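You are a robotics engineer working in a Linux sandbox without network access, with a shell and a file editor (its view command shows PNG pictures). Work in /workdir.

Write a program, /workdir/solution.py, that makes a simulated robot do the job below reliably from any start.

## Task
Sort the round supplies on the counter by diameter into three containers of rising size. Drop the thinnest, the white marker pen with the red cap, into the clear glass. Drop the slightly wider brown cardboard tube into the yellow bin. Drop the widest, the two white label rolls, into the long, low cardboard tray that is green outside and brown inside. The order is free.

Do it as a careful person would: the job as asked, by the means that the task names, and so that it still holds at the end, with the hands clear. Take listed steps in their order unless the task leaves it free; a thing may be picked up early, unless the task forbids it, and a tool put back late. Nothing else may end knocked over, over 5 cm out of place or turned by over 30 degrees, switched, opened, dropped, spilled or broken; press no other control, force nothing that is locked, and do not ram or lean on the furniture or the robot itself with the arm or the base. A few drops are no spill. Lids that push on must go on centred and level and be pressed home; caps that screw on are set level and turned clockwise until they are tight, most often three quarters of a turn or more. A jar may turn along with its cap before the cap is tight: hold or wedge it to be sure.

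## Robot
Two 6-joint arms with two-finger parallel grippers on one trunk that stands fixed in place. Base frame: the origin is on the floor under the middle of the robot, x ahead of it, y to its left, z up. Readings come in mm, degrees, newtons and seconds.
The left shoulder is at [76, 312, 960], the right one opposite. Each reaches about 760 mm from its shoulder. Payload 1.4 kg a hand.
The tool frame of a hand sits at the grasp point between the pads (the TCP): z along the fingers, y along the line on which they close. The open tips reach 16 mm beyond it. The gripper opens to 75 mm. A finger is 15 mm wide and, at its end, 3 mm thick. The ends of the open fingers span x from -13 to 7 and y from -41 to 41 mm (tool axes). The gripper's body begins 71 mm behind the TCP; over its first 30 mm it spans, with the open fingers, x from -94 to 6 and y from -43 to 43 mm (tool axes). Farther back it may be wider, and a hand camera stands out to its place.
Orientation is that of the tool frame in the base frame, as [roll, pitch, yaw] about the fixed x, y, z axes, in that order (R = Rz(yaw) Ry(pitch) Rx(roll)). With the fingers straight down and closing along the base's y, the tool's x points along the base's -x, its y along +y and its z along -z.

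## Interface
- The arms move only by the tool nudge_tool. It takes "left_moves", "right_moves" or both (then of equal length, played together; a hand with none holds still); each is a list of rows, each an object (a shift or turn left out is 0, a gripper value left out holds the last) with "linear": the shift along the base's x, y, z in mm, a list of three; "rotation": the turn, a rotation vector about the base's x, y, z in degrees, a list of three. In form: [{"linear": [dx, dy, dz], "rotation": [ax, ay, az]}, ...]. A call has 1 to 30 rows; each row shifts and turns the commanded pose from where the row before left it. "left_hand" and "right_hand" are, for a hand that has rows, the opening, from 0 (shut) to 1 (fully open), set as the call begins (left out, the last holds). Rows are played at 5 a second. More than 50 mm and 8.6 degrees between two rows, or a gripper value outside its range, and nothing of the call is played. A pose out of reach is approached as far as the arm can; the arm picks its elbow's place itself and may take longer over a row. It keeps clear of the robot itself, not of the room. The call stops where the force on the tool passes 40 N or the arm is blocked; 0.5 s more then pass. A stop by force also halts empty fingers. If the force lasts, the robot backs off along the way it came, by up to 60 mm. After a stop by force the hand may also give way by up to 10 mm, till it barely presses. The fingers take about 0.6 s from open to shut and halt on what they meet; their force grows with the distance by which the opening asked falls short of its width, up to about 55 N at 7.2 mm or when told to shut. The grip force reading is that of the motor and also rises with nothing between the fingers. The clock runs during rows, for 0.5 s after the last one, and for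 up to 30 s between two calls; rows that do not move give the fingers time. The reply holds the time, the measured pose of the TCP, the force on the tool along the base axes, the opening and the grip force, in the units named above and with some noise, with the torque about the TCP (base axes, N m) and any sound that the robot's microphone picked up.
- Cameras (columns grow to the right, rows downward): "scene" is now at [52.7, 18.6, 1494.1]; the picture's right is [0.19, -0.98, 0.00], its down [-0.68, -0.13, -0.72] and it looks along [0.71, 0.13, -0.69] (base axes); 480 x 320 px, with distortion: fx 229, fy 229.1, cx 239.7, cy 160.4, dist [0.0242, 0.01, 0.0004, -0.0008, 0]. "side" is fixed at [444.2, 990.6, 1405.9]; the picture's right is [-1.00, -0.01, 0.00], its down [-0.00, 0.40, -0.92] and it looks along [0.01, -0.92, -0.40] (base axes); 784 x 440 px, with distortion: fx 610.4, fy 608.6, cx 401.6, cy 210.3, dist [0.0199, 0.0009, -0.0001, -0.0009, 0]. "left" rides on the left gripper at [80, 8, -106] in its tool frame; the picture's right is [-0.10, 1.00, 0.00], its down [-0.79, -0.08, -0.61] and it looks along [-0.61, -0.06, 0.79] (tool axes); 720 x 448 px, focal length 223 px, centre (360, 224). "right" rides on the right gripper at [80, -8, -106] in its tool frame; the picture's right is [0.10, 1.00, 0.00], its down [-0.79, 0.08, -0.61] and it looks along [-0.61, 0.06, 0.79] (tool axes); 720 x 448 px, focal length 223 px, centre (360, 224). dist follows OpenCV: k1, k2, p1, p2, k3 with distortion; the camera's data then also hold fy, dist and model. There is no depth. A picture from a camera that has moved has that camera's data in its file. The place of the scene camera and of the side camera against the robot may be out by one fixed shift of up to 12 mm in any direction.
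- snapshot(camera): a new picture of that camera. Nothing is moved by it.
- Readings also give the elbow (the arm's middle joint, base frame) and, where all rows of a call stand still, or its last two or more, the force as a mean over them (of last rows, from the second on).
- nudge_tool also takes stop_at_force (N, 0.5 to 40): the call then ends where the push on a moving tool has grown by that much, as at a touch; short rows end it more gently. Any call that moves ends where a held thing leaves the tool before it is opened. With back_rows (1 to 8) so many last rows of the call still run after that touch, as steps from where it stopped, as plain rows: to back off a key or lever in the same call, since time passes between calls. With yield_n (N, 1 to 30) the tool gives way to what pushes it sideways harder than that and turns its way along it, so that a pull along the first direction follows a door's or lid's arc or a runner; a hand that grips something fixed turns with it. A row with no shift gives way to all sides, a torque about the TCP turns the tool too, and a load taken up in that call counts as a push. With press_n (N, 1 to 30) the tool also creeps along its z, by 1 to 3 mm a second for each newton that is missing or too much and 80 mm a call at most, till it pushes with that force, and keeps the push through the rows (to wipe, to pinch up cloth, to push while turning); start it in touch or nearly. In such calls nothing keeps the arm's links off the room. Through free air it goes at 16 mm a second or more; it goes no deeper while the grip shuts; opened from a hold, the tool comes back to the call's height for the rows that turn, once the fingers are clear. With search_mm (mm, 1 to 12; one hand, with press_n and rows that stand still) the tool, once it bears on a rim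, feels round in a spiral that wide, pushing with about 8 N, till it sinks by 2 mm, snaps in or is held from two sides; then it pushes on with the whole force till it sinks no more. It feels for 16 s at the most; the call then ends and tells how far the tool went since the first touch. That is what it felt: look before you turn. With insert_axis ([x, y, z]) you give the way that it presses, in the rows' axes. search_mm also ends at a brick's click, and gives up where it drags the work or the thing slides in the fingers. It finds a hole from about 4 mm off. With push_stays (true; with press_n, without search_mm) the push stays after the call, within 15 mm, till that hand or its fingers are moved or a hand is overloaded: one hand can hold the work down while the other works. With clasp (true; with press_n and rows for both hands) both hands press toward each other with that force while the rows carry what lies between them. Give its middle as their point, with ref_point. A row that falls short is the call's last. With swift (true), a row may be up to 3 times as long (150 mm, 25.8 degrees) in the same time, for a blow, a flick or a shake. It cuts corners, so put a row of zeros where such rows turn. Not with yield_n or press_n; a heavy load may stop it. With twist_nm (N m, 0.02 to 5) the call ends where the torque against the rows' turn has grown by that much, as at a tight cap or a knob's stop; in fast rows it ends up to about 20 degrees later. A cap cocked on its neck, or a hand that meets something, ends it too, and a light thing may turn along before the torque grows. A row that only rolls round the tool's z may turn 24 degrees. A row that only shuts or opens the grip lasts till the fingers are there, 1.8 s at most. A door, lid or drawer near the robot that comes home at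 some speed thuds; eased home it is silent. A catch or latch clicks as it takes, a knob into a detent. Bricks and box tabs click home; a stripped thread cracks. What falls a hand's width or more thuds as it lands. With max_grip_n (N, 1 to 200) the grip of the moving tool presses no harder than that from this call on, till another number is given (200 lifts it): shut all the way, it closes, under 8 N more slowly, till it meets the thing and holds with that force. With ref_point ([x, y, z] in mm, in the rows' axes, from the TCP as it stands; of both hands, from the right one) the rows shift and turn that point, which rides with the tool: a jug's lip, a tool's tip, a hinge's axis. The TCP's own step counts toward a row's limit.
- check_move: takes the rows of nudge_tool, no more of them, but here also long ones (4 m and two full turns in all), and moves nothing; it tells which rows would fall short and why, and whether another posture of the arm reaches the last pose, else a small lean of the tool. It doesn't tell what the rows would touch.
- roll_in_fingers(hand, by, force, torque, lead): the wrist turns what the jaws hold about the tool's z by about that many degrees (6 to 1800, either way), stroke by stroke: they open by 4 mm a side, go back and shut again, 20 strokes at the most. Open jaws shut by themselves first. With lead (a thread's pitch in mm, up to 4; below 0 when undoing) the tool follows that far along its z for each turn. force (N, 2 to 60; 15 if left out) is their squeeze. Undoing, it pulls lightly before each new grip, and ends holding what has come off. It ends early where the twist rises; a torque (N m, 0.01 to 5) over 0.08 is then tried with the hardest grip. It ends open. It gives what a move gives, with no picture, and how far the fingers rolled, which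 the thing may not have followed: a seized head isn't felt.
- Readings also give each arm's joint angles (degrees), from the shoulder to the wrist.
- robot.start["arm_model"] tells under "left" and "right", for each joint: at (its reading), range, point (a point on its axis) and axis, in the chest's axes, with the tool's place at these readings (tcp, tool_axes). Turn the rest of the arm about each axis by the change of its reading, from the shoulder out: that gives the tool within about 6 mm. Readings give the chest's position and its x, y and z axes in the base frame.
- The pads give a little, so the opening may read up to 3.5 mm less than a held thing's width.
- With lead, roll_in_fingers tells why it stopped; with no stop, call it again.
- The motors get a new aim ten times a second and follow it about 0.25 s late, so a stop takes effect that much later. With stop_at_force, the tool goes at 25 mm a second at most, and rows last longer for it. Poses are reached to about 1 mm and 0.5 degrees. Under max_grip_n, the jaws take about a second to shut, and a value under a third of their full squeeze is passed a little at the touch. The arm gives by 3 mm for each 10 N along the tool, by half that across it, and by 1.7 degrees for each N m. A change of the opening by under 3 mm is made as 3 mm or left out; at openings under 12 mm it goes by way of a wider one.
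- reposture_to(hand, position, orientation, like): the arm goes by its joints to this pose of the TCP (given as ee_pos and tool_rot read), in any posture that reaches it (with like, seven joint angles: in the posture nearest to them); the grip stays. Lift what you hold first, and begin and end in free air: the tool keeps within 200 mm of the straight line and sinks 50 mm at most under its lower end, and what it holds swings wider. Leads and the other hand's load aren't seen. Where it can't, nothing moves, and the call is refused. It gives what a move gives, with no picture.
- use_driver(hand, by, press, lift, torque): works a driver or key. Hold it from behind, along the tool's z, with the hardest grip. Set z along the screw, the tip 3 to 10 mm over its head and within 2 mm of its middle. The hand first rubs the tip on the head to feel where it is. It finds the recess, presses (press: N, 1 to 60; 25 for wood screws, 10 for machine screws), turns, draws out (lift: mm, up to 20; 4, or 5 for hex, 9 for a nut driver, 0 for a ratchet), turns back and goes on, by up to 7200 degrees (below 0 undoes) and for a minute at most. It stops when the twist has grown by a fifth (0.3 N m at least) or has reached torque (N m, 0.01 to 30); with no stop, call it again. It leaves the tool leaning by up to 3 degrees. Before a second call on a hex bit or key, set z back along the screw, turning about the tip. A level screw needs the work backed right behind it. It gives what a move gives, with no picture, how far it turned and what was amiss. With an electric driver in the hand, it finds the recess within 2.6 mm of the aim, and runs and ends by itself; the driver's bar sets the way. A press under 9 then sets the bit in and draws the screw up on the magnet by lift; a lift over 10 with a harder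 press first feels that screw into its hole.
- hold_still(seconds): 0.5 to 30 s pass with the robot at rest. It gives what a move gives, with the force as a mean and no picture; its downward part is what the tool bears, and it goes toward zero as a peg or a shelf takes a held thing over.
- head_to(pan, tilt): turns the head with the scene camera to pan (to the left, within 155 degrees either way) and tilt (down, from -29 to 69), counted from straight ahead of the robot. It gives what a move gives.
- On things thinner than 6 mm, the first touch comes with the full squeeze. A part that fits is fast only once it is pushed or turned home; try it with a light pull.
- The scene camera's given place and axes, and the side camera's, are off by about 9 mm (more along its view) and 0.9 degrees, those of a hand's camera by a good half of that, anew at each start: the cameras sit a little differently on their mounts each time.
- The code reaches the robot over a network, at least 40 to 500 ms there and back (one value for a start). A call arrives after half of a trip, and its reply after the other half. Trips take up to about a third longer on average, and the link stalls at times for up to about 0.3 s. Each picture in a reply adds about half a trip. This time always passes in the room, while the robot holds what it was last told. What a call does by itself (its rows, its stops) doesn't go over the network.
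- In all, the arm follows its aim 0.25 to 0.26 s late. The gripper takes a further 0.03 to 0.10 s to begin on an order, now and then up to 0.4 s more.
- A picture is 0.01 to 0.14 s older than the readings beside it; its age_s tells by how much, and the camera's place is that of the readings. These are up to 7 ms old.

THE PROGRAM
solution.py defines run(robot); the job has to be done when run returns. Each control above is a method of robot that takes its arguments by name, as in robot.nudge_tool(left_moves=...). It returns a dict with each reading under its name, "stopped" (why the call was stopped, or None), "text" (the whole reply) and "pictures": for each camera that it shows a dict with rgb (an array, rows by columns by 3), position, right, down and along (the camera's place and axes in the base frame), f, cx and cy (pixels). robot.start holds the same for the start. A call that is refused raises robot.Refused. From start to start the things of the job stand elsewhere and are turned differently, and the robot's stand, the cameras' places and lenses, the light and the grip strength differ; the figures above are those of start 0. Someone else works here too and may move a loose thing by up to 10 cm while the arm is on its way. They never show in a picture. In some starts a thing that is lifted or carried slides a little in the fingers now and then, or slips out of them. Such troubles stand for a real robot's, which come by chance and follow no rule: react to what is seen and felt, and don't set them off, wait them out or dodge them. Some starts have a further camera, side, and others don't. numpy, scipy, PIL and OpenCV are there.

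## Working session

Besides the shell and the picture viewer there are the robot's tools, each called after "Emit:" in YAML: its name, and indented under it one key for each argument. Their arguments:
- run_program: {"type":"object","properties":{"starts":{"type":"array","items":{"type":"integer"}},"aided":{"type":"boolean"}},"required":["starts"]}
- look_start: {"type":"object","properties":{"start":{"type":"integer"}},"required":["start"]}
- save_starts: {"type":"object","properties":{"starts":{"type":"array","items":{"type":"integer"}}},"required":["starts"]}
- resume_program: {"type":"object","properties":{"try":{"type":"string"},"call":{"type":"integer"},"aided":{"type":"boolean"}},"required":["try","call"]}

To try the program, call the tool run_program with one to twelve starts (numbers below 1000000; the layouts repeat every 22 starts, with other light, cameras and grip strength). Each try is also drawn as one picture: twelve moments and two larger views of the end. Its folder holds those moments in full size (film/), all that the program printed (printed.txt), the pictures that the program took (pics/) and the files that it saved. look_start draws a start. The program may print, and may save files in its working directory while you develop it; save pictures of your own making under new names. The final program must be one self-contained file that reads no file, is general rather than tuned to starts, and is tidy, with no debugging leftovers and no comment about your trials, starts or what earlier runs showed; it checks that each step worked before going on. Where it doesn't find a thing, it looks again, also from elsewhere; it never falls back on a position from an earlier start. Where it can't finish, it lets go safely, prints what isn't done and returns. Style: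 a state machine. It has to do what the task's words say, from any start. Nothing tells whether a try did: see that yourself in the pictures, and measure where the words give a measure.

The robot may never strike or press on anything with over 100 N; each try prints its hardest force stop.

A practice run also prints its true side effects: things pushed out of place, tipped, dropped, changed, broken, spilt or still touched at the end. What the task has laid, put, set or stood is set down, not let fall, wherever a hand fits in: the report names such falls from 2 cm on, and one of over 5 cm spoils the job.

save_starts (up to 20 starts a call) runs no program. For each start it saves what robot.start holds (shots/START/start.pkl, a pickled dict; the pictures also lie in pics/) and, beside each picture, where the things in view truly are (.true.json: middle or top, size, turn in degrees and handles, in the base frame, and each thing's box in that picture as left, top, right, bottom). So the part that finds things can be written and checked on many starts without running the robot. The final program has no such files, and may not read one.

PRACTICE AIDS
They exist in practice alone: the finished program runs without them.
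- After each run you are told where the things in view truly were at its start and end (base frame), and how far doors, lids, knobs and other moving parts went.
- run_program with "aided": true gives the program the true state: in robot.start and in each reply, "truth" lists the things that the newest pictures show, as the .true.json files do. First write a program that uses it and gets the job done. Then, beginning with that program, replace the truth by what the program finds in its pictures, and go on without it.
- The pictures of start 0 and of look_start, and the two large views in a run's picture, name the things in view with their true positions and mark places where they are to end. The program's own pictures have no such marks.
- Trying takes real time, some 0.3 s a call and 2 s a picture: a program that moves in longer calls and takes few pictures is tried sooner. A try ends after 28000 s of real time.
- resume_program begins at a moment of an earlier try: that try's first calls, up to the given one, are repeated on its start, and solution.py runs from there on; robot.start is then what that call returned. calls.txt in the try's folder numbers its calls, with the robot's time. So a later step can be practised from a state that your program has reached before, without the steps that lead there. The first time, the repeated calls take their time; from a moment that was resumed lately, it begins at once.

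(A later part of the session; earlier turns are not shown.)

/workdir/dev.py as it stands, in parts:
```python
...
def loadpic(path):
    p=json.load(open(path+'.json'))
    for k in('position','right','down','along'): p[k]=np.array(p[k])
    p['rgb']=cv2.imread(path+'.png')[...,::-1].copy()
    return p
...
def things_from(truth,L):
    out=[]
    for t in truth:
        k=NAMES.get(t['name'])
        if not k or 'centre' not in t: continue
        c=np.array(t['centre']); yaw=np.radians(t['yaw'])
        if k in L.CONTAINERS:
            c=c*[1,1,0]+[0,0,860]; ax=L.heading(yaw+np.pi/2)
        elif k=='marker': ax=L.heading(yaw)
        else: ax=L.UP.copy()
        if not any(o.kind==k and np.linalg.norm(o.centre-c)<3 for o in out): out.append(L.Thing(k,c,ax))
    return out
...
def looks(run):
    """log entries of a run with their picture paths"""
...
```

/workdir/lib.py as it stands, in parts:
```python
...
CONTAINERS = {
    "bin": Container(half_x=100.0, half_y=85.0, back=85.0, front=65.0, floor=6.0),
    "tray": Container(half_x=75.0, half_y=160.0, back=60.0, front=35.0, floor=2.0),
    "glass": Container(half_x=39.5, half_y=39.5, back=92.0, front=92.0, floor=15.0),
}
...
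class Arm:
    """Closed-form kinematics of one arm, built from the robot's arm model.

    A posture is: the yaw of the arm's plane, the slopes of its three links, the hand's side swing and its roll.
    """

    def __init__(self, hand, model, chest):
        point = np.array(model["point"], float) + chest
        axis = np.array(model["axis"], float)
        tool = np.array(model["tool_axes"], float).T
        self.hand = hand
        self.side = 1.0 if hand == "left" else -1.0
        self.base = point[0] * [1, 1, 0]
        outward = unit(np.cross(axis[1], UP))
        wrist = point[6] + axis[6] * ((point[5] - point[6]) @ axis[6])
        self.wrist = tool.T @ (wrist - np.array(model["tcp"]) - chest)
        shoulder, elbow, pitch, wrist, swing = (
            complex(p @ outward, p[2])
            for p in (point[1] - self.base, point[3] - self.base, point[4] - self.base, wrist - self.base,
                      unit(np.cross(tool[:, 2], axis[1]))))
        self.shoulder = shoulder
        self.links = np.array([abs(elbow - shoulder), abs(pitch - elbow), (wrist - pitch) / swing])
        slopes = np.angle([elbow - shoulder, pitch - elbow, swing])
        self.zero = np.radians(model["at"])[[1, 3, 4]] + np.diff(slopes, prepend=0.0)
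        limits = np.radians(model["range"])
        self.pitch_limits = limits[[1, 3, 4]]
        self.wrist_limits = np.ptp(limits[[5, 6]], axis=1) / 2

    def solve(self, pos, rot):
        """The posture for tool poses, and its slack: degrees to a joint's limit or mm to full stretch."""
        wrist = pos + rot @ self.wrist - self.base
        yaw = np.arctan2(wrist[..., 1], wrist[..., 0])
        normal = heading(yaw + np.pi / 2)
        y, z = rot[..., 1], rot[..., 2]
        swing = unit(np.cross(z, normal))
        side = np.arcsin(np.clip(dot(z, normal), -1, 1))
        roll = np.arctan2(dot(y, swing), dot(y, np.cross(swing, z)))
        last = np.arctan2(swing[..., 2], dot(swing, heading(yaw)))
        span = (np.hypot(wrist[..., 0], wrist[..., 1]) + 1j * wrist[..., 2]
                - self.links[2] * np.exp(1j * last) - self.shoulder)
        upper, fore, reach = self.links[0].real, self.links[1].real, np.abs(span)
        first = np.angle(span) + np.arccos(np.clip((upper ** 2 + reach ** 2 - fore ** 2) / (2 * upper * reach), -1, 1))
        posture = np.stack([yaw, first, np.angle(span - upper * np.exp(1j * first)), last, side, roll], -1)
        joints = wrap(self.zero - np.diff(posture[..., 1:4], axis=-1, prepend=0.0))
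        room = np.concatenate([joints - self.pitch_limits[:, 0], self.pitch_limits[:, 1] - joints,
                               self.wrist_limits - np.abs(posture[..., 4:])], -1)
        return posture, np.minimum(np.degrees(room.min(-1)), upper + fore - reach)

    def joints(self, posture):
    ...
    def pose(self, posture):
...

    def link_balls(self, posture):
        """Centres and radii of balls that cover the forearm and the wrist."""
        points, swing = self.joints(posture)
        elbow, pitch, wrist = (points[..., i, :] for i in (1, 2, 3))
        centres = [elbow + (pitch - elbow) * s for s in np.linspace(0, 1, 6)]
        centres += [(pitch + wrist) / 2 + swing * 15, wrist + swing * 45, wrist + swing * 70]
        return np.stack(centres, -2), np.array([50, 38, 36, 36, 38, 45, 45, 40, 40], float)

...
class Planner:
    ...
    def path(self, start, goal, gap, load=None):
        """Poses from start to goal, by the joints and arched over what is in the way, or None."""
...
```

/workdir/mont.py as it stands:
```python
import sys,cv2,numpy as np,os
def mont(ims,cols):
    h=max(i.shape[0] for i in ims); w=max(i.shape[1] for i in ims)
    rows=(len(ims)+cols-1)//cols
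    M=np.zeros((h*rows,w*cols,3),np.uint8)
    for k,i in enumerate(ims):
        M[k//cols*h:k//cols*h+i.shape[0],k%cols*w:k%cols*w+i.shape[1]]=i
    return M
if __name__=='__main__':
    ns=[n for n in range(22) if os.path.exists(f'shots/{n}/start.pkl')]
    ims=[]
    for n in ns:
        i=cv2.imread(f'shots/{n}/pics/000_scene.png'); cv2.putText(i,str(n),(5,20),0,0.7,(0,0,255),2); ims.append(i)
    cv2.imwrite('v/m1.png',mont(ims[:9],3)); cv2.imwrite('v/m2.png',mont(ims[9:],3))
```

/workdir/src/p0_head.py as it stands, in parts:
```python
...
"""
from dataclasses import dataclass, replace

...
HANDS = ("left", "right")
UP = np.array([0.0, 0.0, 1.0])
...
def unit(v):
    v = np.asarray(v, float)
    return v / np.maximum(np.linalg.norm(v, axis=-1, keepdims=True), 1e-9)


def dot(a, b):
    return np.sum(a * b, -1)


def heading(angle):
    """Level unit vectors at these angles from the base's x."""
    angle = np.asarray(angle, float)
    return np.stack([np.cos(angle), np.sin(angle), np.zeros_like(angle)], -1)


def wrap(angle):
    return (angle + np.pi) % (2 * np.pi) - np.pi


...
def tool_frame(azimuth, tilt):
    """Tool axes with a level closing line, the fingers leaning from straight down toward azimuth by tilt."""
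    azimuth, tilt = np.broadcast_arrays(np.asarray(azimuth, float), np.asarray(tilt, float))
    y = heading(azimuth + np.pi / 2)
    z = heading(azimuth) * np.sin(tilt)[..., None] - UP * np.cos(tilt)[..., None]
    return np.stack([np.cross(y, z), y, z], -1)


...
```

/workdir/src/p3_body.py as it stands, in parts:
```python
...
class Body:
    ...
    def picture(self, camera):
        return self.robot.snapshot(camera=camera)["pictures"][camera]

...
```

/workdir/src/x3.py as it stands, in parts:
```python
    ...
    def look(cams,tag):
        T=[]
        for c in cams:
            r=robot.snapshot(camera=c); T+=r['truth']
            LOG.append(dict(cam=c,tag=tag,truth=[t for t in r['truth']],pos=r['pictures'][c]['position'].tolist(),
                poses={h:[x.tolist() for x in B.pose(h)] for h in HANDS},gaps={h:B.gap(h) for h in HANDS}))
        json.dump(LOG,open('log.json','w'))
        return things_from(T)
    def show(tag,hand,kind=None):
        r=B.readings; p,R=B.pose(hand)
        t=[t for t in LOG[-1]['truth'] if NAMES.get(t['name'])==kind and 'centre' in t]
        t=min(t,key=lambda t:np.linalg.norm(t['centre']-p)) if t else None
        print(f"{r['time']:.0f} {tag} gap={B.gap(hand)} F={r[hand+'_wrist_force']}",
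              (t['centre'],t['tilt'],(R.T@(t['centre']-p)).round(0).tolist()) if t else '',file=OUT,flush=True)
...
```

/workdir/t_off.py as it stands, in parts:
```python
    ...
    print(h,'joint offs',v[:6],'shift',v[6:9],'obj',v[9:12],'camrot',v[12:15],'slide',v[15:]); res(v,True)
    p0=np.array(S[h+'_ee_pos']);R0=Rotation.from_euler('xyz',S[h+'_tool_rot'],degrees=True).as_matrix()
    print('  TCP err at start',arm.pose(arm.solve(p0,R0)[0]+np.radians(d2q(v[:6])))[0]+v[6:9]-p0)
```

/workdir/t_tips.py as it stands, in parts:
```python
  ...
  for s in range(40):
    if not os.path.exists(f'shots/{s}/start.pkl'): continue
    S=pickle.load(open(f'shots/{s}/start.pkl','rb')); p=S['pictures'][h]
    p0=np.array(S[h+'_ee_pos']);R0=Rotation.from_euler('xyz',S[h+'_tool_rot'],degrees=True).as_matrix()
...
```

View /workdir/v/a.png

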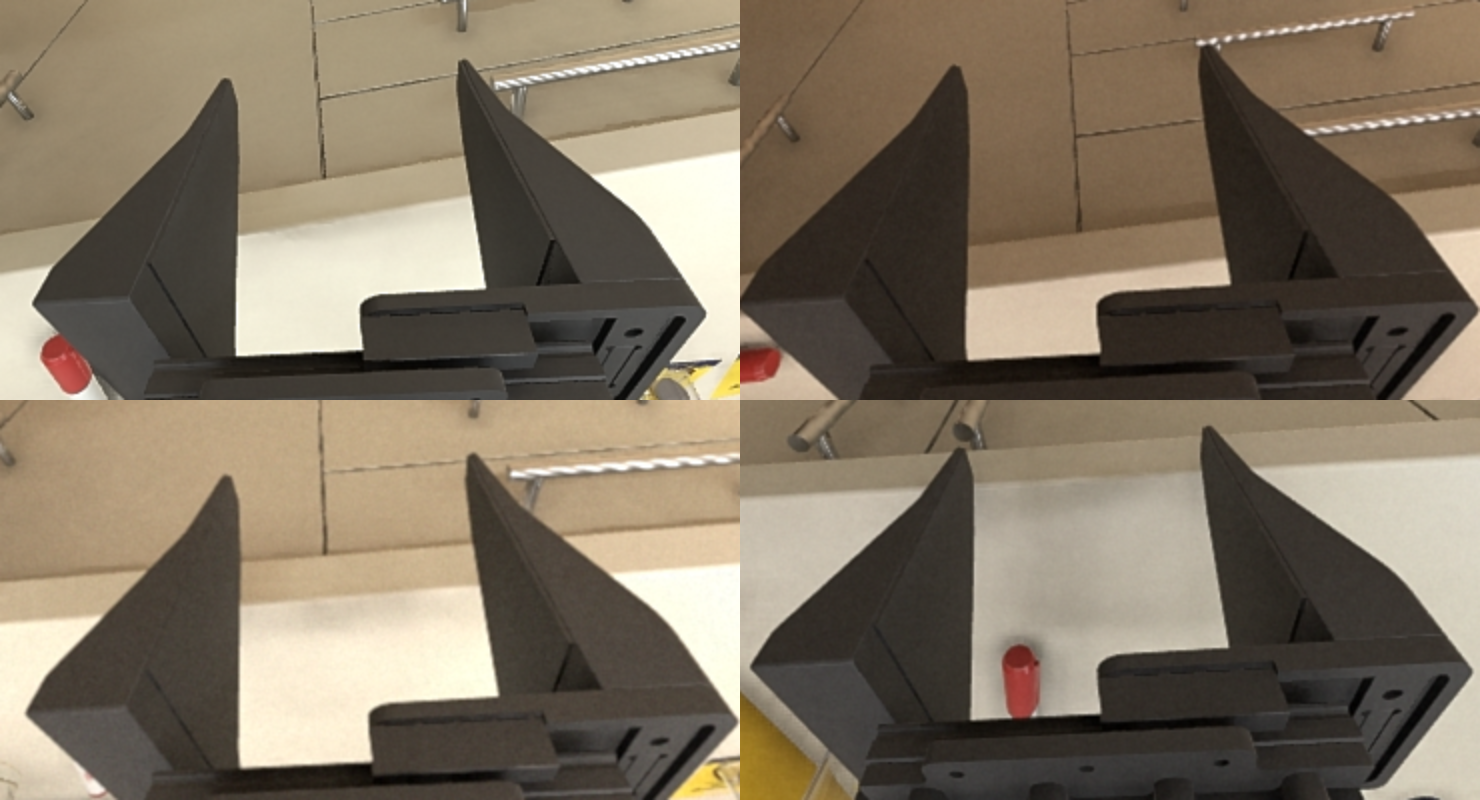

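```bash
cd /workdir && python3 - <<'E'
import re
s=open('src/p1_arm.py').read()
s=s.replace('''    A posture is: the yaw of the arm's plane, the slopes of its three links, the hand's side swing and its roll.
    """
''','''    A posture is: the yaw of the arm's plane, the slopes of its three links, the hand's side swing and its roll.
    The wrist's true angles may differ from their readings by an offset; poses are true ones unless named readings.
    """
''')
s=s.replace('''        self.base = point[0] * [1, 1, 0]
''','''        self.base = self.model_base = point[0] * [1, 1, 0]
        self.offset = np.zeros(6)
''')
s=s.replace('''        joints = wrap(self.zero - np.diff(posture[..., 1:4], axis=-1, prepend=0.0))
        room = np.concatenate([joints - self.pitch_limits[:, 0], self.pitch_limits[:, 1] - joints,
                               self.wrist_limits - np.abs(posture[..., 4:])], -1)
        return posture, np.minimum(np.degrees(room.min(-1)), upper + fore - reach)
''','''        both = np.stack([posture, posture - self.offset])
        joints = wrap(self.zero - np.diff(both[..., 1:4], axis=-1, prepend=0.0))
        room = np.concatenate([joints - self.pitch_limits[:, 0], self.pitch_limits[:, 1] - joints,
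                               self.wrist_limits - np.abs(both[..., 4:])], -1)
        return posture, np.minimum(np.degrees(room.min((0, -1))), upper + fore - reach)
''')
s=s.replace('''    def link_balls(self''','''    def read_posture(self, pos, rot):
        """The posture that a reading of the tool's pose stands for."""
        return self.solve(pos + self.base - self.model_base, rot)[0]

    def true_pose(self, pos, rot):
        return self.pose(self.read_posture(pos, rot) + self.offset)

    def reading(self, pos, rot):
        """What the robot reads, and has to be told, for this true pose."""
        pos, rot = self.pose(self.solve(pos, rot)[0] - self.offset)
        return pos - self.base + self.model_base, rot

    def calibrate(self, offset, anchor):
        """Takes on a wrist offset; anchor is a reading whose position is true."""
        self.offset = offset
        self.base = self.base + anchor[0] - self.true_pose(*anchor)[0]

    def link_balls(self''')
open('src/p1_arm.py','w').write(s)
E
cat > src/p2_see.py <<'E'


# ---------------------------------------------------------------- seeing

BLURS = (0.0, 1.3, 2.6)
UNSEEN = 0.3


def step(x, low, high):
    """0 at low and 1 at high, with a ramp between."""
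    return np.clip((x - low) / (high - low), 0, 1)


def polyline(corners, pieces):
    """Start and end points of the short pieces of a line through corners."""
    corners = np.asarray(corners, float)
    points = np.concatenate([np.linspace(a, b, pieces, endpoint=False) for a, b in zip(corners, corners[1:])]
                            + [corners[-1:]])
    return np.stack([points[:-1], points[1:]], 1)


def circle(height, radius, count):
    return heading(np.linspace(0, 2 * np.pi, count + 1)) * radius + UP * height


class View:
    """A hand camera's picture, as maps of edge direction and of paint, with the camera's pose."""

    def __init__(self, picture, origin, axes):
        self.origin, self.axes = origin, axes
        self.focal, self.middle = picture["f"], np.array([picture["cx"], picture["cy"]]) - 0.5
        self.rgb = np.ascontiguousarray(picture["rgb"], np.uint8)
        smooth = cv2.GaussianBlur(self.rgb.astype(np.float32), (0, 0), 0.8)
        slope = cv2.Sobel(smooth, cv2.CV_32F, 1, 0) + 1j * cv2.Sobel(smooth, cv2.CV_32F, 0, 1)
        doubled = (slope ** 2).sum(-1)
        strength = np.sqrt(np.abs(doubled)) + 1e-3
        level = 1.2 * cv2.GaussianBlur(strength, (0, 0), 3) + 1.5 * np.median(strength) + 8
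        self.field = doubled / strength ** 2 * np.tanh(strength / level)
        self.hide(np.zeros(strength.shape, bool))

    def hide(self, hidden):
        """Leaves the given pixels out of all later tests."""
        self.hidden = hidden
        field = np.dstack([self.field.real * ~hidden, self.field.imag * ~hidden]).astype(np.float32)
        self.edges = [np.dstack([cv2.GaussianBlur(field, (0, 0), blur) * np.hypot(1, blur / 1.3) if blur else field,
                                 hidden]).astype(np.float32) for blur in BLURS]

    def moved(self, pos, rot):
        view = copy(self)
        view.origin, view.axes = pos + rot @ self.origin, rot @ self.axes
        return view

    def project(self, points):
        """Pixels as complex numbers; points behind the camera land far outside the picture."""
        seen = (points - self.origin) @ self.axes
        pixels = (seen[..., 0] + 1j * seen[..., 1]) * (self.focal / np.maximum(seen[..., 2], 1.0))
        return np.where(seen[..., 2] > 5, pixels + complex(*self.middle), -1e3)

    def rays(self, pixels):
        flat = (pixels - self.middle) / self.focal
        return np.concatenate([flat, np.ones_like(flat[..., :1])], -1) @ self.axes.T

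    @staticmethod
    def sample(image, pixels, outside):
        return cv2.remap(image, pixels.real.astype(np.float32), pixels.imag.astype(np.float32), cv2.INTER_LINEAR,
                         borderMode=cv2.BORDER_CONSTANT, borderValue=outside)

    def edge_match(self, pieces, shown, blur):
        """For each outline: how well the picture's edges run along its shown pieces, and the share that is hidden."""
        ends = self.project(pieces)
        run = ends[..., 1] - ends[..., 0]
        length = np.abs(run) + 1e-6
        found = self.sample(self.edges[blur], ends.mean(-1), (0, 0, 1))
        match = -(found[..., 0] * (run ** 2).real + found[..., 1] * (run ** 2).imag) / length ** 2
        weight = shown * np.minimum(length, 40)
        weight = weight / weight.sum(-1, keepdims=True)
        return dot(weight, match), dot(weight, found[..., 2])

    def straight_edges(self):
        """For each long straight edge, the normal of the plane through it and the camera, and its length."""
        ends = cv2.createLineSegmentDetector().detect(cv2.cvtColor(self.rgb, cv2.COLOR_RGB2GRAY))[0].reshape(-1, 2, 2)
        length = np.linalg.norm(ends[:, 1] - ends[:, 0], axis=1)
        column, row = ends.mean(1).astype(int).T
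        keep = (length > 18) & ~self.hidden[np.clip(row, 0, len(self.rgb) - 1), np.clip(column, 0, self.rgb.shape[1] - 1)]
        rays = self.rays(ends[keep])
        return unit(np.cross(rays[:, 0], rays[:, 1])), length[keep]


class Round:
    """The look of a body of revolution: rings of (height, radius) from foot to top, and the bore in its faces."""

    def __init__(self, rings, bore=0.0, clear=False):
        self.rings, self.clear = np.array(rings, float), clear
        count = 32 if self.rings[:, 1].max() > 20 else 20
        circles = [(height, radius, True) for height, radius in rings]
        circles += [(height, bore, False) for height in self.rings[[0, -1], 0] if bore]
        self.hoops = np.concatenate([polyline(circle(height, radius, count), 1) for height, radius, _ in circles])
        self.on_side = np.repeat([on_side for _, _, on_side in circles], count)
        self.flank = np.concatenate([polyline([a, b], int((b[0] - a[0]) / 5) + 1) for a, b in zip(rings, rings[1:])])

    def frames(self, centres, axes, eye):
        """Frames with z along the axis and x toward the eye, and the eye in them."""
        offset = eye - centres
        x = unit(offset - axes * dot(offset, axes)[:, None])
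        frames = np.stack([x, np.cross(axes, x), axes], 1)
        return frames, dot(frames, offset[:, None])

    def outline(self, eye):
        middle = self.hoops.mean(1)
        side = eye[:, :1] * middle[:, 0] > middle[:, 0] ** 2 + middle[:, 1] ** 2
        top, foot = (middle[:, 2] == self.rings[end, 0] for end in (-1, 0))
        shown = (side & self.on_side) | (top & (self.clear | (eye[:, 2:] > middle[:, 2]))) | (foot & (eye[:, 2:] < middle[:, 2]))
        height, radius = self.flank[..., 0], self.flank[..., 1]
        graze = np.minimum(radius / eye[:, :1, None], 1)
        flank = np.stack([radius * graze, radius * np.sqrt(1 - graze ** 2), height + 0 * graze], -1)
        pieces = np.concatenate([np.broadcast_to(self.hoops, (len(eye),) + self.hoops.shape), flank, flank * [1, -1, 1]], 1)
        return pieces, np.concatenate([shown, np.tile(graze[..., 0] < 1, 2)], 1)


class Box:
    """The look of an open box whose rim slopes down to its front."""

    def __init__(self, size):
        foot = np.array([[-1, -1, 0], [1, -1, 0], [1, 1, 0], [-1, 1, 0]]) * [size.half_x, size.half_y, 0]
        rim = foot + np.outer([size.front, size.back, size.back, size.front], UP)
        lines = [(rim[i], rim[i - 3], 16, [0, 1, 2, 3]) for i in range(4)]
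        lines += [(foot[i], foot[i - 3], 12, [i]) for i in range(4)] + [(foot[i], rim[i], 5, [i, i - 1]) for i in range(4)]
        self.pieces = np.concatenate([polyline([a, b], count) for a, b, count, _ in lines])
        self.walls = np.concatenate([np.tile(np.eye(4)[walls].sum(0), (count, 1)) for _, _, count, walls in lines])
        self.normals = heading(np.pi / 2 * np.arange(-1, 3))
        self.reach = dot(self.normals, foot)

    def frames(self, centres, axes, eye):
        frames = np.stack([axes, np.cross(UP, axes), np.broadcast_to(UP, axes.shape)], 1)
        return frames, dot(frames, (eye - centres)[:, None])

    def outline(self, eye):
        facing = eye @ self.normals.T > self.reach
        return self.pieces, (facing @ self.walls.T > 0) | self.walls.all(1)


def climb(merit, spread, count=160, blurs=(2, 2, 2, 1, 1, 1, 1, 0, 0, 0, 0, 0)):
    """The offsets near zero, of about this spread, that get the most merit, by a narrowing random search."""
    spread = np.asarray(spread, float)
    free = np.flatnonzero(spread)
    random = np.random.default_rng(0)
    mean, root = np.zeros(len(free)), np.eye(len(free))
    offsets = np.zeros((count, len(spread)))
    for blur in blurs:
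        trials = mean + random.standard_normal((count, len(free))) @ root.T
        trials[0] = mean
        offsets[:, free] = trials * spread[free]
        best = trials[np.argsort(0.004 * dot(trials, trials) - merit(offsets, blur))[:count // 8]]
        scatter = (best - mean).T @ (best - mean) / len(best)
        mean, root = best.mean(0), np.linalg.cholesky(0.8 * scatter + 0.15 * root @ root.T)
    offsets[0, free] = mean * spread[free]
    return offsets[0]
E
cat > build.sh <<'E'
#!/bin/bash
cd /workdir
cat src/p0_head.py src/p1_arm.py src/p2_see.py src/p2_plan.py > lib.py
E
chmod +x build.sh; sed -i 's/^from dataclasses/from copy import copy\nfrom dataclasses/' src/p0_head.py; ./build.sh
cat > t_fing.py <<'E'
from dev import *
from lib import *
from mont import mont
from scipy.optimize import minimize
np.set_printoptions(suppress=True,precision=1,linewidth=200,sign=' ')
V=[]
for s in range(40):
    if not os.path.exists(f'shots/{s}/start.pkl'): continue
    S=pickle.load(open(f'shots/{s}/start.pkl','rb'))
    for h in HANDS:
        p=S['pictures'][h]; p0=np.array(S[h+'_ee_pos']);R0=Rotation.from_euler('xyz',S[h+'_tool_rot'],degrees=True).as_matrix()
        v=View(p,R0.T@(p['position']-p0),R0.T@np.stack([p['right'],p['down'],p['along']],1)); v.h=h; V.append(v)
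v=V[0]
def onplane(uv,k,val):
    r=v.rays(np.array(uv,float)); return v.origin+r*(val-v.origin[k])/r[k]
print([onplane(u,1,-37.5) for u in((308,216),(309.5,240),(308,345))],[onplane(u,1,37.5) for u in((419,207.5),(419.5,225),(433,312.5))])
print([onplane(u,0,4) for u in((300.5,210.5),(285,234),(215,306))],[onplane(u,0,4) for u in((424.5,201),(442.5,223.5),(510,277.5))])
def model(m):
    c=np.array([[m[0],37.5,-20],[m[1],37.5,6],[m[2],37.5,15],[m[3],38.5,16],[m[3],40.5,16],[4,m[4],m[5]],[4,m[6],-25]])
    P=np.concatenate([polyline(c[i:i+2],n) for i,n in enumerate((14,6,2,2,8,10))]); return np.concatenate([P,P*[1,-1,1]])
m=np.array([-30,-9,-2,1,44,-2,53.])
def fit(v,P):
    return climb(lambda o,b:v.edge_match(P-o[:,None,None],np.ones((1,len(P))),b)[0],[6,5,6],count=400)
for it in range(4):
    P=model(m); O=np.array([fit(v,P) for v in V]); sc=np.array([v.edge_match((P-o)[None],np.ones((1,len(P))),0)[0][0] for v,o in zip(V,O)])
    L=np.array([v.h=='left' for v in V])
    print(m,'L',O[L].mean(0),'R',O[~L].mean(0),O.std(0),sc.mean().round(3),np.sort(sc)[:5].round(2)*100)
    Oc=O-O.mean(0)*(it<2)
    def f(x,b): 
        P=model(x[:7]); return -np.mean([v.edge_match((P-o-x[7:])[None],np.ones((1,len(P))),b)[0][0] for v,o in zip(V[:30],O)])
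    x=np.r_[m,0,0,0]
    for b in(1,0): x=minimize(f,x,args=(b,),method='Powell',options=dict(maxfev=500,xtol=0.05)).x
    m=x[:7]; print('  common',x[7:])
ims=[]
for i in np.argsort(sc)[[0,1,2,30]]:
    v=V[i]; im=cv2.resize(v.rgb[170:300,250:490,::-1],None,fx=3,fy=3,interpolation=cv2.INTER_CUBIC)
    for u in v.project(P-O[i]).mean(-1): cv2.circle(im,(int((u.real-249.5)*3),int((u.imag-169.5)*3)),1,(0,0,255),-1)
    ims.append(im)
cv2.imwrite('v/a.png',mont(ims,2))
E
time python3 t_fing.py
```

```text
[array([ -8. , -37.5,  20.5]), array([-20.9, -37.5,   9.6]), array([-58.3, -37.5, -44.9])] [array([-1.4, 37.5, 10.7]), array([-11.8,  37.5,   5.9]), array([-39.5,  37.5, -38.7])]
[array([  4. , -37.5,  10. ]), array([  4. , -41.5, -12.5]), array([  4. , -59.1, -55.8])] [array([  4. ,  40.2,   9.4]), array([  4. ,  44.4, -13.6]), array([  4. ,  60. , -50.5])]
[-30.  -9.  -2.   1.  44.  -2.  53.] L [-1.3 -0.1 -0.7] R [ 1.3  0.6 -3.2] [ 5.   3.6  4.7] 0.751 [ 67.  67.  68.  70.  70.]
  common [-0.2  0.   1.4]
[-29.9 -12.6  -2.9   5.9  46.4  -8.5  53.3] L [-1.4 -0.   0.5] R [ 1.1  0.6 -2. ] [ 5.   3.6  4.7] 0.908 [ 80.  84.  84.  84.  86.]
  common [-0. -0. -0.]
[-30.  -12.6  -2.9   5.9  46.4  -8.6  53.2] L [-1.5 -0.   0.5] R [ 1.1  0.6 -2. ] [ 5.   3.6  4.7] 0.908 [ 81.  84.  84.  84.  85.]
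  common [-0.  0.  0.]
[-30.1 -12.6  -3.    5.8  46.5  -8.7  53.2] L [-1.5 -0.   0.5] R [ 1.1  0.6 -2. ] [ 5.   3.6  4.7] 0.908 [ 81.  84.  84.  84.  85.]
  common [-0. -0. -0.]
real	0m14.333s
user	0m13.678s
sys	0m0.777s
```

View /workdir/v/a.png

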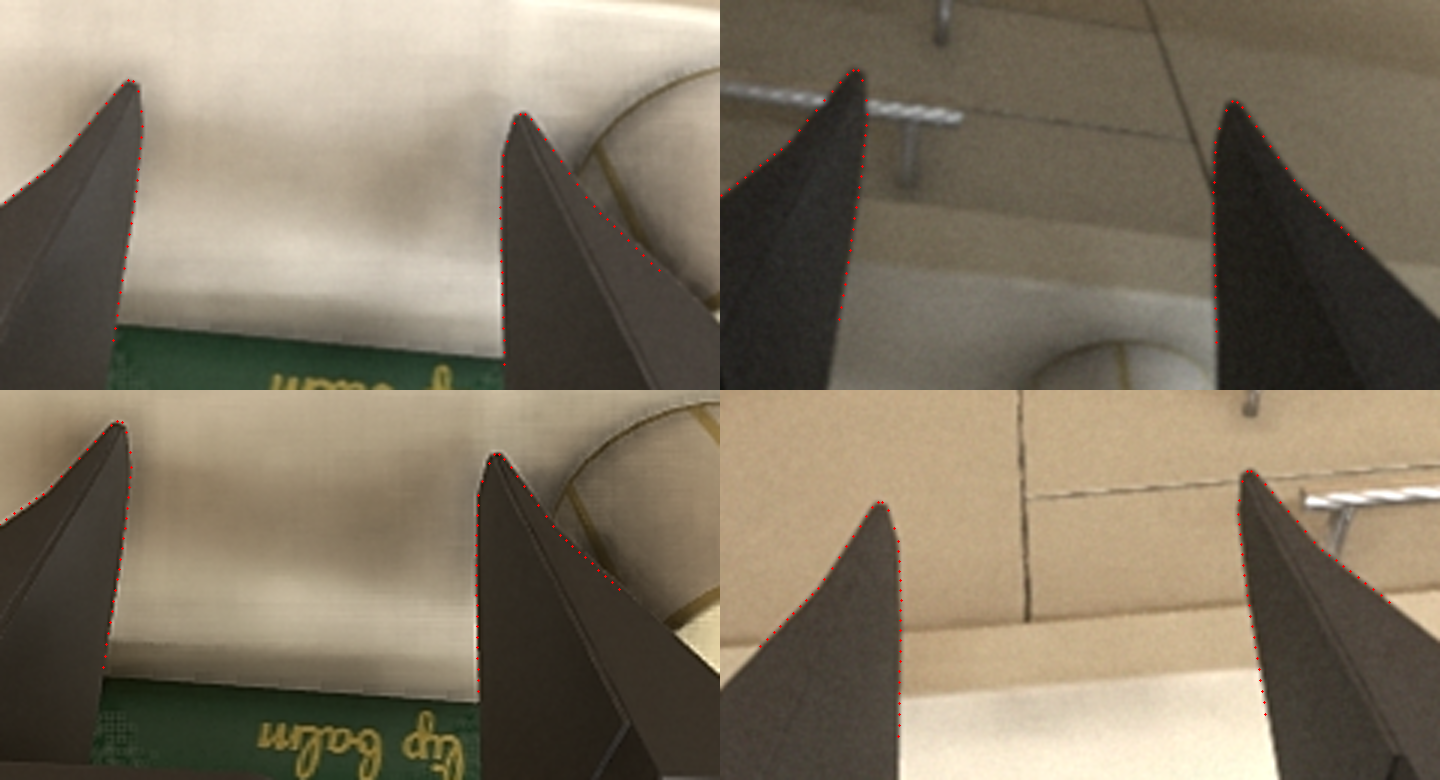

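```bash
cd /workdir && cat >> src/p2_see.py <<'E'


FINGER_OUTLINE = np.array([[-30, 0, -20], [-12.6, 0, 6], [-3, 0, 15], [5.8, 1, 16], [5.8, 3, 16], [4, 9, -8.7], [4, 15.7, -25]])
FINGER_HULL = np.concatenate([FINGER_OUTLINE, [[5, 25, -50], [5, 27, -66], [-62, 0, -48], [-62, 0, -70], [5, 20, -85]]])
BODY_HULL = np.array([[x, y, z] for x in (-94, 6) for y in (-46, 46) for z in (-60, -110)])


def fingers(points, gap):
    """Points of one finger, given from its pad, on both fingers."""
    return [(points + [0, gap / 2, 0]) * [1, side, 1] for side in (1, -1)]


def gripper_pixels(view, gap):
    """Where the gripper itself shows in a view that is given in the tool frame."""
    mask = np.zeros(view.rgb.shape[:2], np.uint8)
    for hull in fingers(FINGER_HULL, gap) + [BODY_HULL]:
        pixels = view.project(hull)
        cv2.fillConvexPoly(mask, cv2.convexHull(np.int32(np.stack([pixels.real, pixels.imag], -1).round())), 1)
    return cv2.dilate(mask, np.ones((7, 7), np.uint8)) > 0


def mount_error(views, gap):
    """How far a hand's camera sits from its given place, told by where its fingers show."""
    pieces = np.concatenate([polyline(outline, 8) for outline in fingers(FINGER_OUTLINE, gap)])
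    shown = np.ones((1, len(pieces)))
    return climb(lambda shifts, blur: np.mean([view.edge_match(pieces - shifts[:, None, None], shown, blur)[0]
                                               for view in views], 0), [7, 6, 7], count=800)


def wrist_offset(arm, views, readings):
    """The offset of the wrist's angles under which the furniture's edges run along the base's axes."""
    sightings = [(arm.read_posture(*reading), *view.straight_edges()) for view, reading in zip(views, readings)]

    def merit(offsets, blur):
        agreement = 0.0
        for posture, normals, lengths in sightings:
            miss = np.abs(arm.pose(posture + offsets)[1] @ normals.T).min(1)
            agreement += np.exp(-(miss / (0.01 + 0.012 * blur)) ** 2) @ lengths
        return agreement / (sum(lengths.sum() for _, _, lengths in sightings) + 1)

    return climb(merit, np.radians([0, 0, 0, 5, 5, 5]), count=1200)
E
./build.sh
cat > data.py <<'E'
"""calibrated views of logged runs (dev only)"""
from dev import *
import lib as L
from lib import *
def rdpose(S,h): return np.array(S[h+'_ee_pos']),Rotation.from_euler('xyz',S[h+'_tool_rot'],degrees=True).as_matrix()
def toolview(p,rd,mount=0): return View(p,rd[1].T@(p['position']-rd[0])+mount,rd[1].T@np.stack([p['right'],p['down'],p['along']],1))
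def load_run(run,tags=None):
    s=int(run.split('start')[1]); LK=looks(run)
    S=pickle.load(open(f'shots/{s}/start.pkl','rb'))
    out=[]
    for h in HANDS:
        arm=Arm(h,S['arm_model'][h],np.array(S['chest position'])); mine=[l for l in LK if l['cam']==h]
        rds=[tuple(map(np.array,l['poses'][h])) for l in mine]
        cf=f'{run}/calib_{h}.pkl'
        if not os.path.exists(cf):
            r=[rdpose(S,h)]+rds[:2]; vs=[toolview(S['pictures'][h],r[0])]+[toolview(loadpic(l['file']),q) for l,q in zip(mine[:2],rds)]
            mount=mount_error(vs[:2],75.)
            for v in vs: v.origin=v.origin+mount; v.hide(gripper_pixels(v,75))
            pickle.dump((mount,wrist_offset(arm,vs,r)),open(cf,'wb'))
        mount,off=pickle.load(open(cf,'rb')); arm.calibrate(off,rdpose(S,h))
        for l,rd in zip(mine,rds):
            if tags and l['tag'] not in tags: continue
            v=toolview(loadpic(l['file']),rd,mount); v.hide(gripper_pixels(v,l['gaps'][h]))
            l['tool']=arm.true_pose(*rd); l['tview']=v; l['view']=v.moved(*l['tool']); l['off']=np.degrees(off[3:]); l['mount']=mount; l['run']=run
            l['things']=things_from(l['truth'],L); out.append(l)
    return out
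def draw(im,v,look,centre,axis,col=(255,0,255),k=1,o=(0,0)):
    F,eye=look.frames(centre[None],axis[None],v.origin); P,sh=look.outline(eye)
    P=P[0] if P.ndim==4 else P
    for (a,b),s in zip(v.project(centre+P@F[0]),sh[0]):
        if s and a.real>-500 and b.real>-500:
            m=(a+b)/2; cv2.circle(im,(int(((m.real+.5-o[0])*k-.5)*16),int(((m.imag+.5-o[1])*k-.5)*16)),12,col,-1,cv2.LINE_AA,4)
E
cat > t_cal.py <<'E'
from data import *
from mont import mont
np.set_printoptions(suppress=True,precision=1,linewidth=200,sign=' ')
LOOK={'tube':Round([(-27,12.7),(27,12.7)]),'roll':Round([(-27,30),(27,30)],12.7),'glass':Round([(0,34),(92,39.5)],clear=True),'marker':Round([(-67.5,8),(67.5,8)]),'bin':Box(CONTAINERS['bin']),'tray':Box(CONTAINERS['tray'])}
ims=[]
for s in (1,2,4,5,6,7):
    for l in load_run(f'runs/009_start{s}',['V2']):
        v=l['view']; im=v.rgb[...,::-1].copy(); print(s,l['cam'],l['off'],l['mount'])
        for t in l['things']: draw(im,v,LOOK[t.kind],t.centre,t.axis)
        im[v.hidden]=im[v.hidden]//2+[60,0,0]
        ims.append(im[:240] if s>1 else im)
cv2.imwrite('v/a.png',np.vstack([mont(ims[:2],2),mont(ims[2:],2)]))
E
time python3 t_cal.py
```

```text
1 left [ 1.6  1.   2.2] [-2.6 -0.1  2.3]
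1 right [-3.   0.4  2. ] [ 0.3  3.6 -6.1]
2 left [ 4.1 -0.1 -2.1] [ 1.6 -2.5  2.8]
2 right [-2.7  0.8  1. ] [-1.3 -1.1  1.5]
4 left [-0.5 -0.7 -0.7] [-6.7 -1.4 -3. ]
4 right [ 6.4  0.6  1.1] [ 3.5 -3.5 -2.1]
5 left [-3.  -1.7 -1.9] [ 0.5 -3.  -0.8]
5 right [ 0.4 -1.3 -0.2] [-2.1  0.5  6.2]
6 left [-2.9 -0.1  2.3] [-5.6 -5.2 -7.3]
6 right [-0.9 -1.3 -4.5] [ 6.3 -2.7  1.3]
7 left [ 3.   0.6  0.8] [10.9  3.2 -3.4]
7 right [-3.   0.7 -4.8] [ 6.   1.3  0.5]
real	0m5.071s
user	0m5.106s
sys	0m0.164s
```

View /workdir/v/a.png

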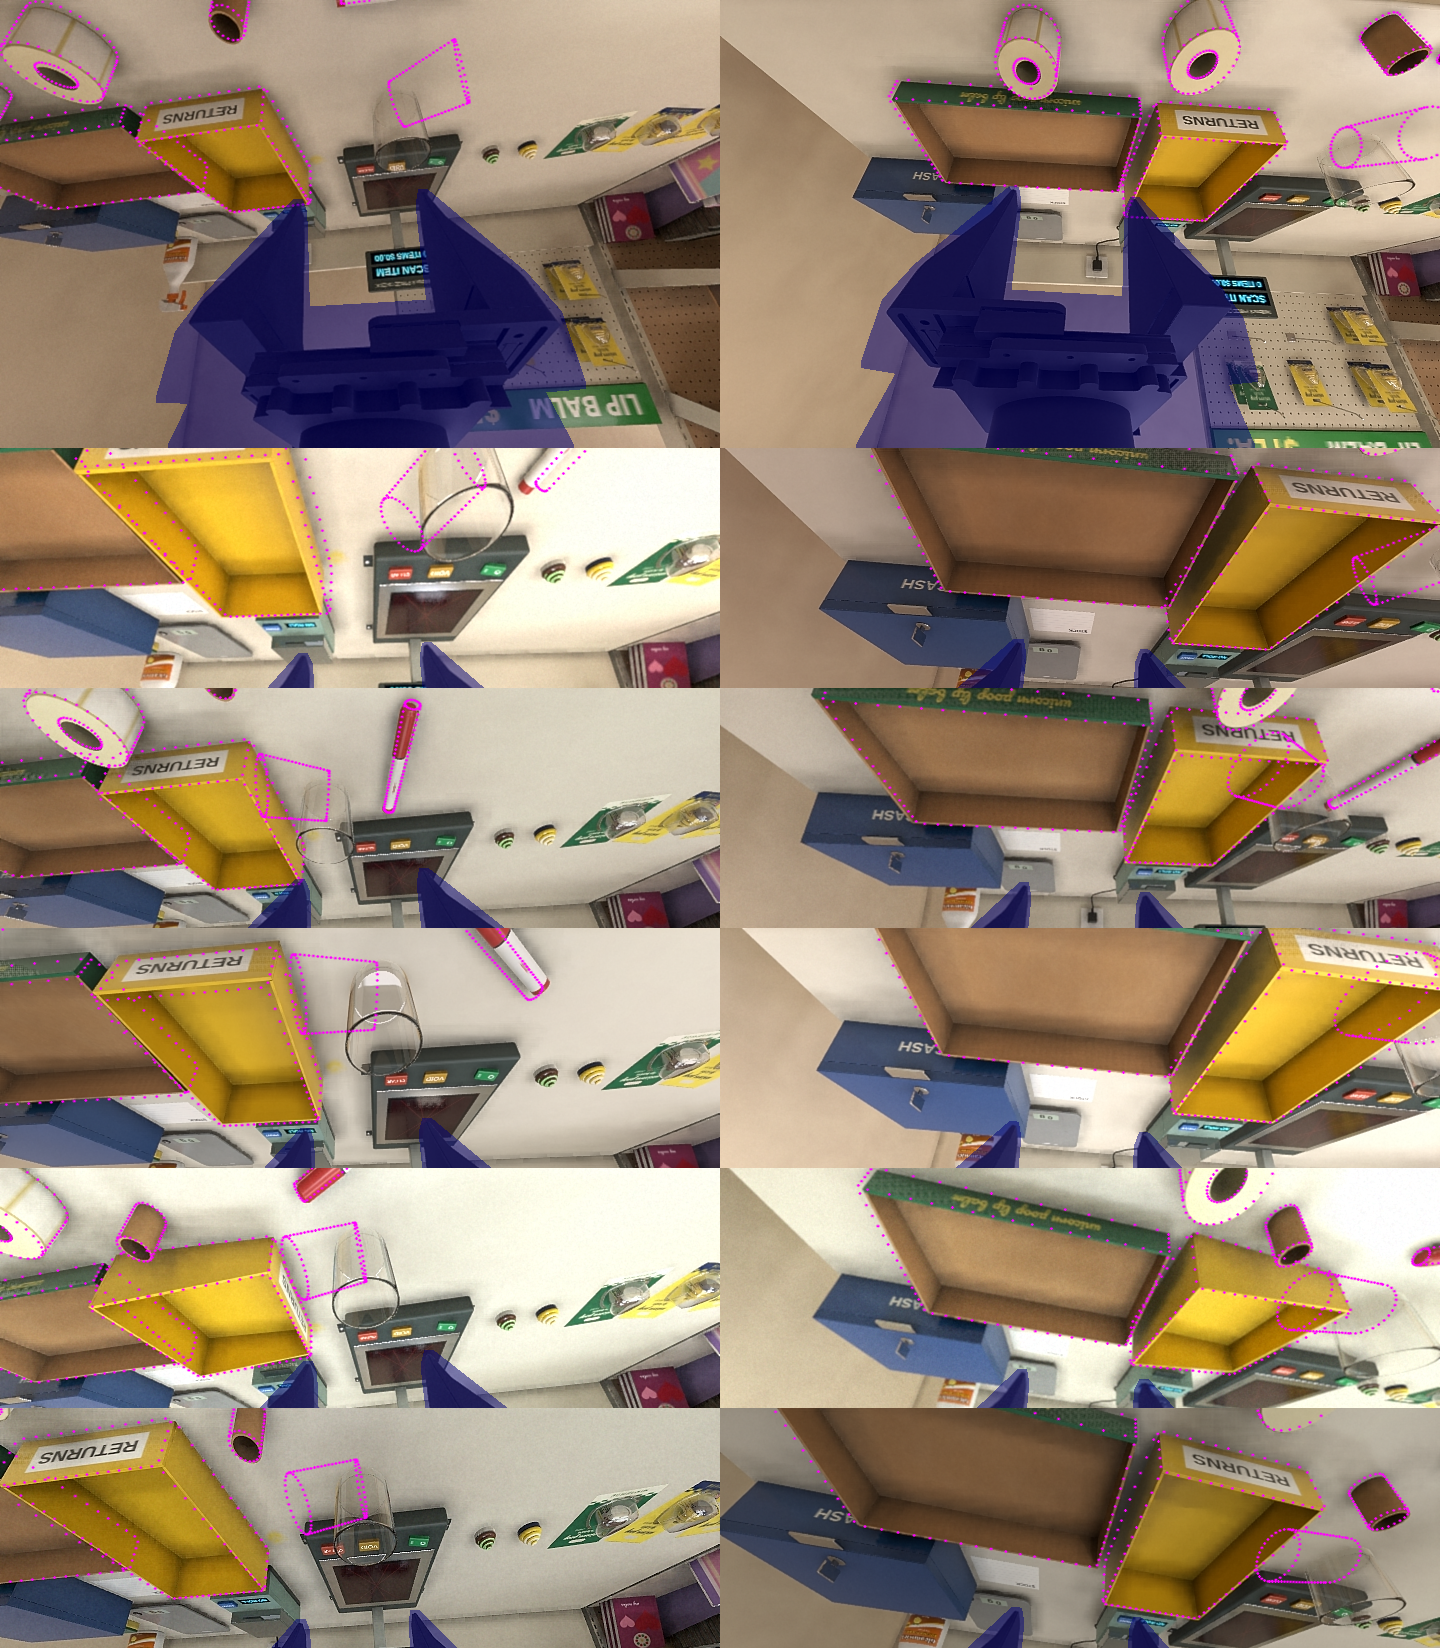

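```bash
cd /workdir && sed -i "s/c=c\*\[1,1,0\]+\[0,0,860\]; ax=L.heading(yaw+np.pi\/2)/c=c*[1,1,0]+[0,0,860]; ax=L.heading(yaw+np.pi\/2) if k!='glass' else L.UP.copy()/" dev.py && cat > t_anchor.py <<'E'
from data import *
np.set_printoptions(suppress=True,precision=1,linewidth=200,sign=' ')
LOOK={'tube':Round([(-27,12.7),(27,12.7)]),'roll':Round([(-27,30),(27,30)],12.7),'bin':Box(CONTAINERS['bin']),'tray':Box(CONTAINERS['tray'])}
def em(v,look,c,a,b):
    F,eye=look.frames(c,a,v.origin); P,sh=look.outline(eye)
    return v.edge_match(c[:,None,None]+P@F[:,None],sh,b)[0]
for run in [f'runs/009_start{s}' for s in (1,2,4,5,6,7)]+['runs/004_start0']:
    s=int(run.split('start')[1]); S=pickle.load(open(f'shots/{s}/start.pkl','rb'))
    LK=load_run(run,['V1','V2','survey'])
    for h in HANDS:
        mine=[l for l in LK if l['cam']==h][:2 if s else 1]
        def merit(o,b): return np.mean([em(l['view'],LOOK[t.kind],t.centre-o,np.tile(t.axis,(len(o),1)),b) for l in mine for t in l['things'] if t.kind in LOOK],0)*2
        o=climb(merit,[8,8,8],count=200)
        arm=Arm(h,S['arm_model'][h],np.array(S['chest position'])); off=np.r_[0,0,0,np.radians(mine[0]['off'])]
        arm.calibrate(off,rdpose(S,h)); s1=arm.base-arm.model_base
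        arm.calibrate(off,(np.array([398,300*arm.side,886.]),tool_frame(0,0))); s2=arm.base-arm.model_base
        print(s,h[0],'off',mine[0]['off'],'needed',s1+o,'res start',o,'res home',s1+o-s2,'start',np.array(S[h+'_ee_pos']),'model tcp',np.array(S['arm_model'][h]['tcp']),merit(o[None],0).round(2)*50)
E
time python3 t_anchor.py
```

```text
1 l off [ 1.6  1.   2.2] needed [-7.1 -3.5  0.4] res start [-3.2  4.7  0.2] res home [-0.1  1.2 -0.7] start [ 330.1  533.5  887.2] model tcp [330.1 533.6 -72.9] [ 55.]
1 r off [-3.   0.4  2. ] needed [11.1 -4.7 -2.2] res start [-1.4 -2.1  0.4] res home [-1.4 -2.1  0.5] start [ 398.1 -296.7  884.4] model tcp [ 398.2 -296.7  -75.6] [ 65.5]
2 l off [ 4.1 -0.1 -2.1] needed [-18.2   4.1   3.7] res start [-5.7 14.4  2.1] res home [-0.9  2.2  1.2] start [ 288.1  570.7  893. ] model tcp [288.1 570.6 -67. ] [ 37.5]
2 r off [-2.7  0.8  1. ] needed [10.3 -4.6 -2.1] res start [-1.1 -1.5  0.2] res home [-1.1 -1.6  0.3] start [ 397.7 -302.8  885.2] model tcp [ 397.9 -302.8  -75. ] [ 41.]
4 l off [-0.5 -0.7 -0.7] needed [-0.3  4.6  0.7] res start [-2.4  2.   1.1] res home [-2.4  2.1  1.1] start [ 397.5  300.6  892.8] model tcp [397.4 300.6 -67.1] [ 47.5]
4 r off [ 6.4  0.6  1.1] needed [-25.   -1.7   1.8] res start [ 2.1  0.9 -1.5] res home [ 2.1  0.8 -1.6] start [ 400.9 -297.5  887.5] model tcp [ 400.9 -297.4  -72.6] [ 42.]
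5 l off [-3.  -1.7 -1.9] needed [12.2  8.3 -1. ] res start [ 5.3 -5.   0.3] res home [-0.4  1.8  1.8] start [ 322.   541.4  888.9] model tcp [322.1 541.5 -71.1] [ 37.]
5 r off [ 0.4 -1.3 -0.2] needed [-3.4  2.7  1.6] res start [-1.6 -1.1  1.3] res home [-1.6 -1.1  1.3] start [ 397.8 -301.3  885.5] model tcp [ 397.9 -301.2  -74.3] [ 43.5]
6 l off [-2.9 -0.1  2.3] needed [10.7 -0.7 -1.1] res start [-1.2  0.8  1.3] res home [-1.2  0.8  1.4] start [ 398.8  299.8  885.6] model tcp [398.8 299.9 -74.3] [ 46.]
6 r off [-0.9 -1.3 -4.5] needed [ 1.9  4.4  1.6] res start [-1.5 -2.8  2.4] res home [-1.6 -2.8  2.4] start [ 305.7 -297.9  884.4] model tcp [ 305.8 -298.   -75.6] [ 56.]
7 l off [ 3.   0.6  0.8] needed [-15.1  -1.9   4. ] res start [-2.7  0.5  1.9] res home [-2.6  0.4  2.1] start [ 393.1  302.5  891. ] model tcp [393.3 302.6 -68.9] [ 38.5]
7 r off [-3.   0.7 -4.8] needed [11.8  0.1 -2.9] res start [-0.5 -1.5 -0.5] res home [-0.5 -1.6 -0.4] start [ 307.4 -302.3  884.7] model tcp [ 307.3 -302.3  -75.4] [ 52.]
0 l off [ 3.8  2.6  3.6] needed [-16.9  -8.4   3.7] res start [-8.5 10.   3.6] res home [-0.7  1.9  1.6] start [ 327.6  534.3  893.1] model tcp [327.5 534.4 -66.8] [ 62.]
0 r off [-2.  -1.9  0.3] needed [ 7.2  1.9 -1.1] res start [-1.  -3.4  0.6] res home [-1.  -3.4  0.6] start [ 398.3 -300.1  885.7] model tcp [ 398.3 -300.1  -74.5] [ 72.]
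real	0m7.397s
user	0m7.235s
sys	0m0.348s
```

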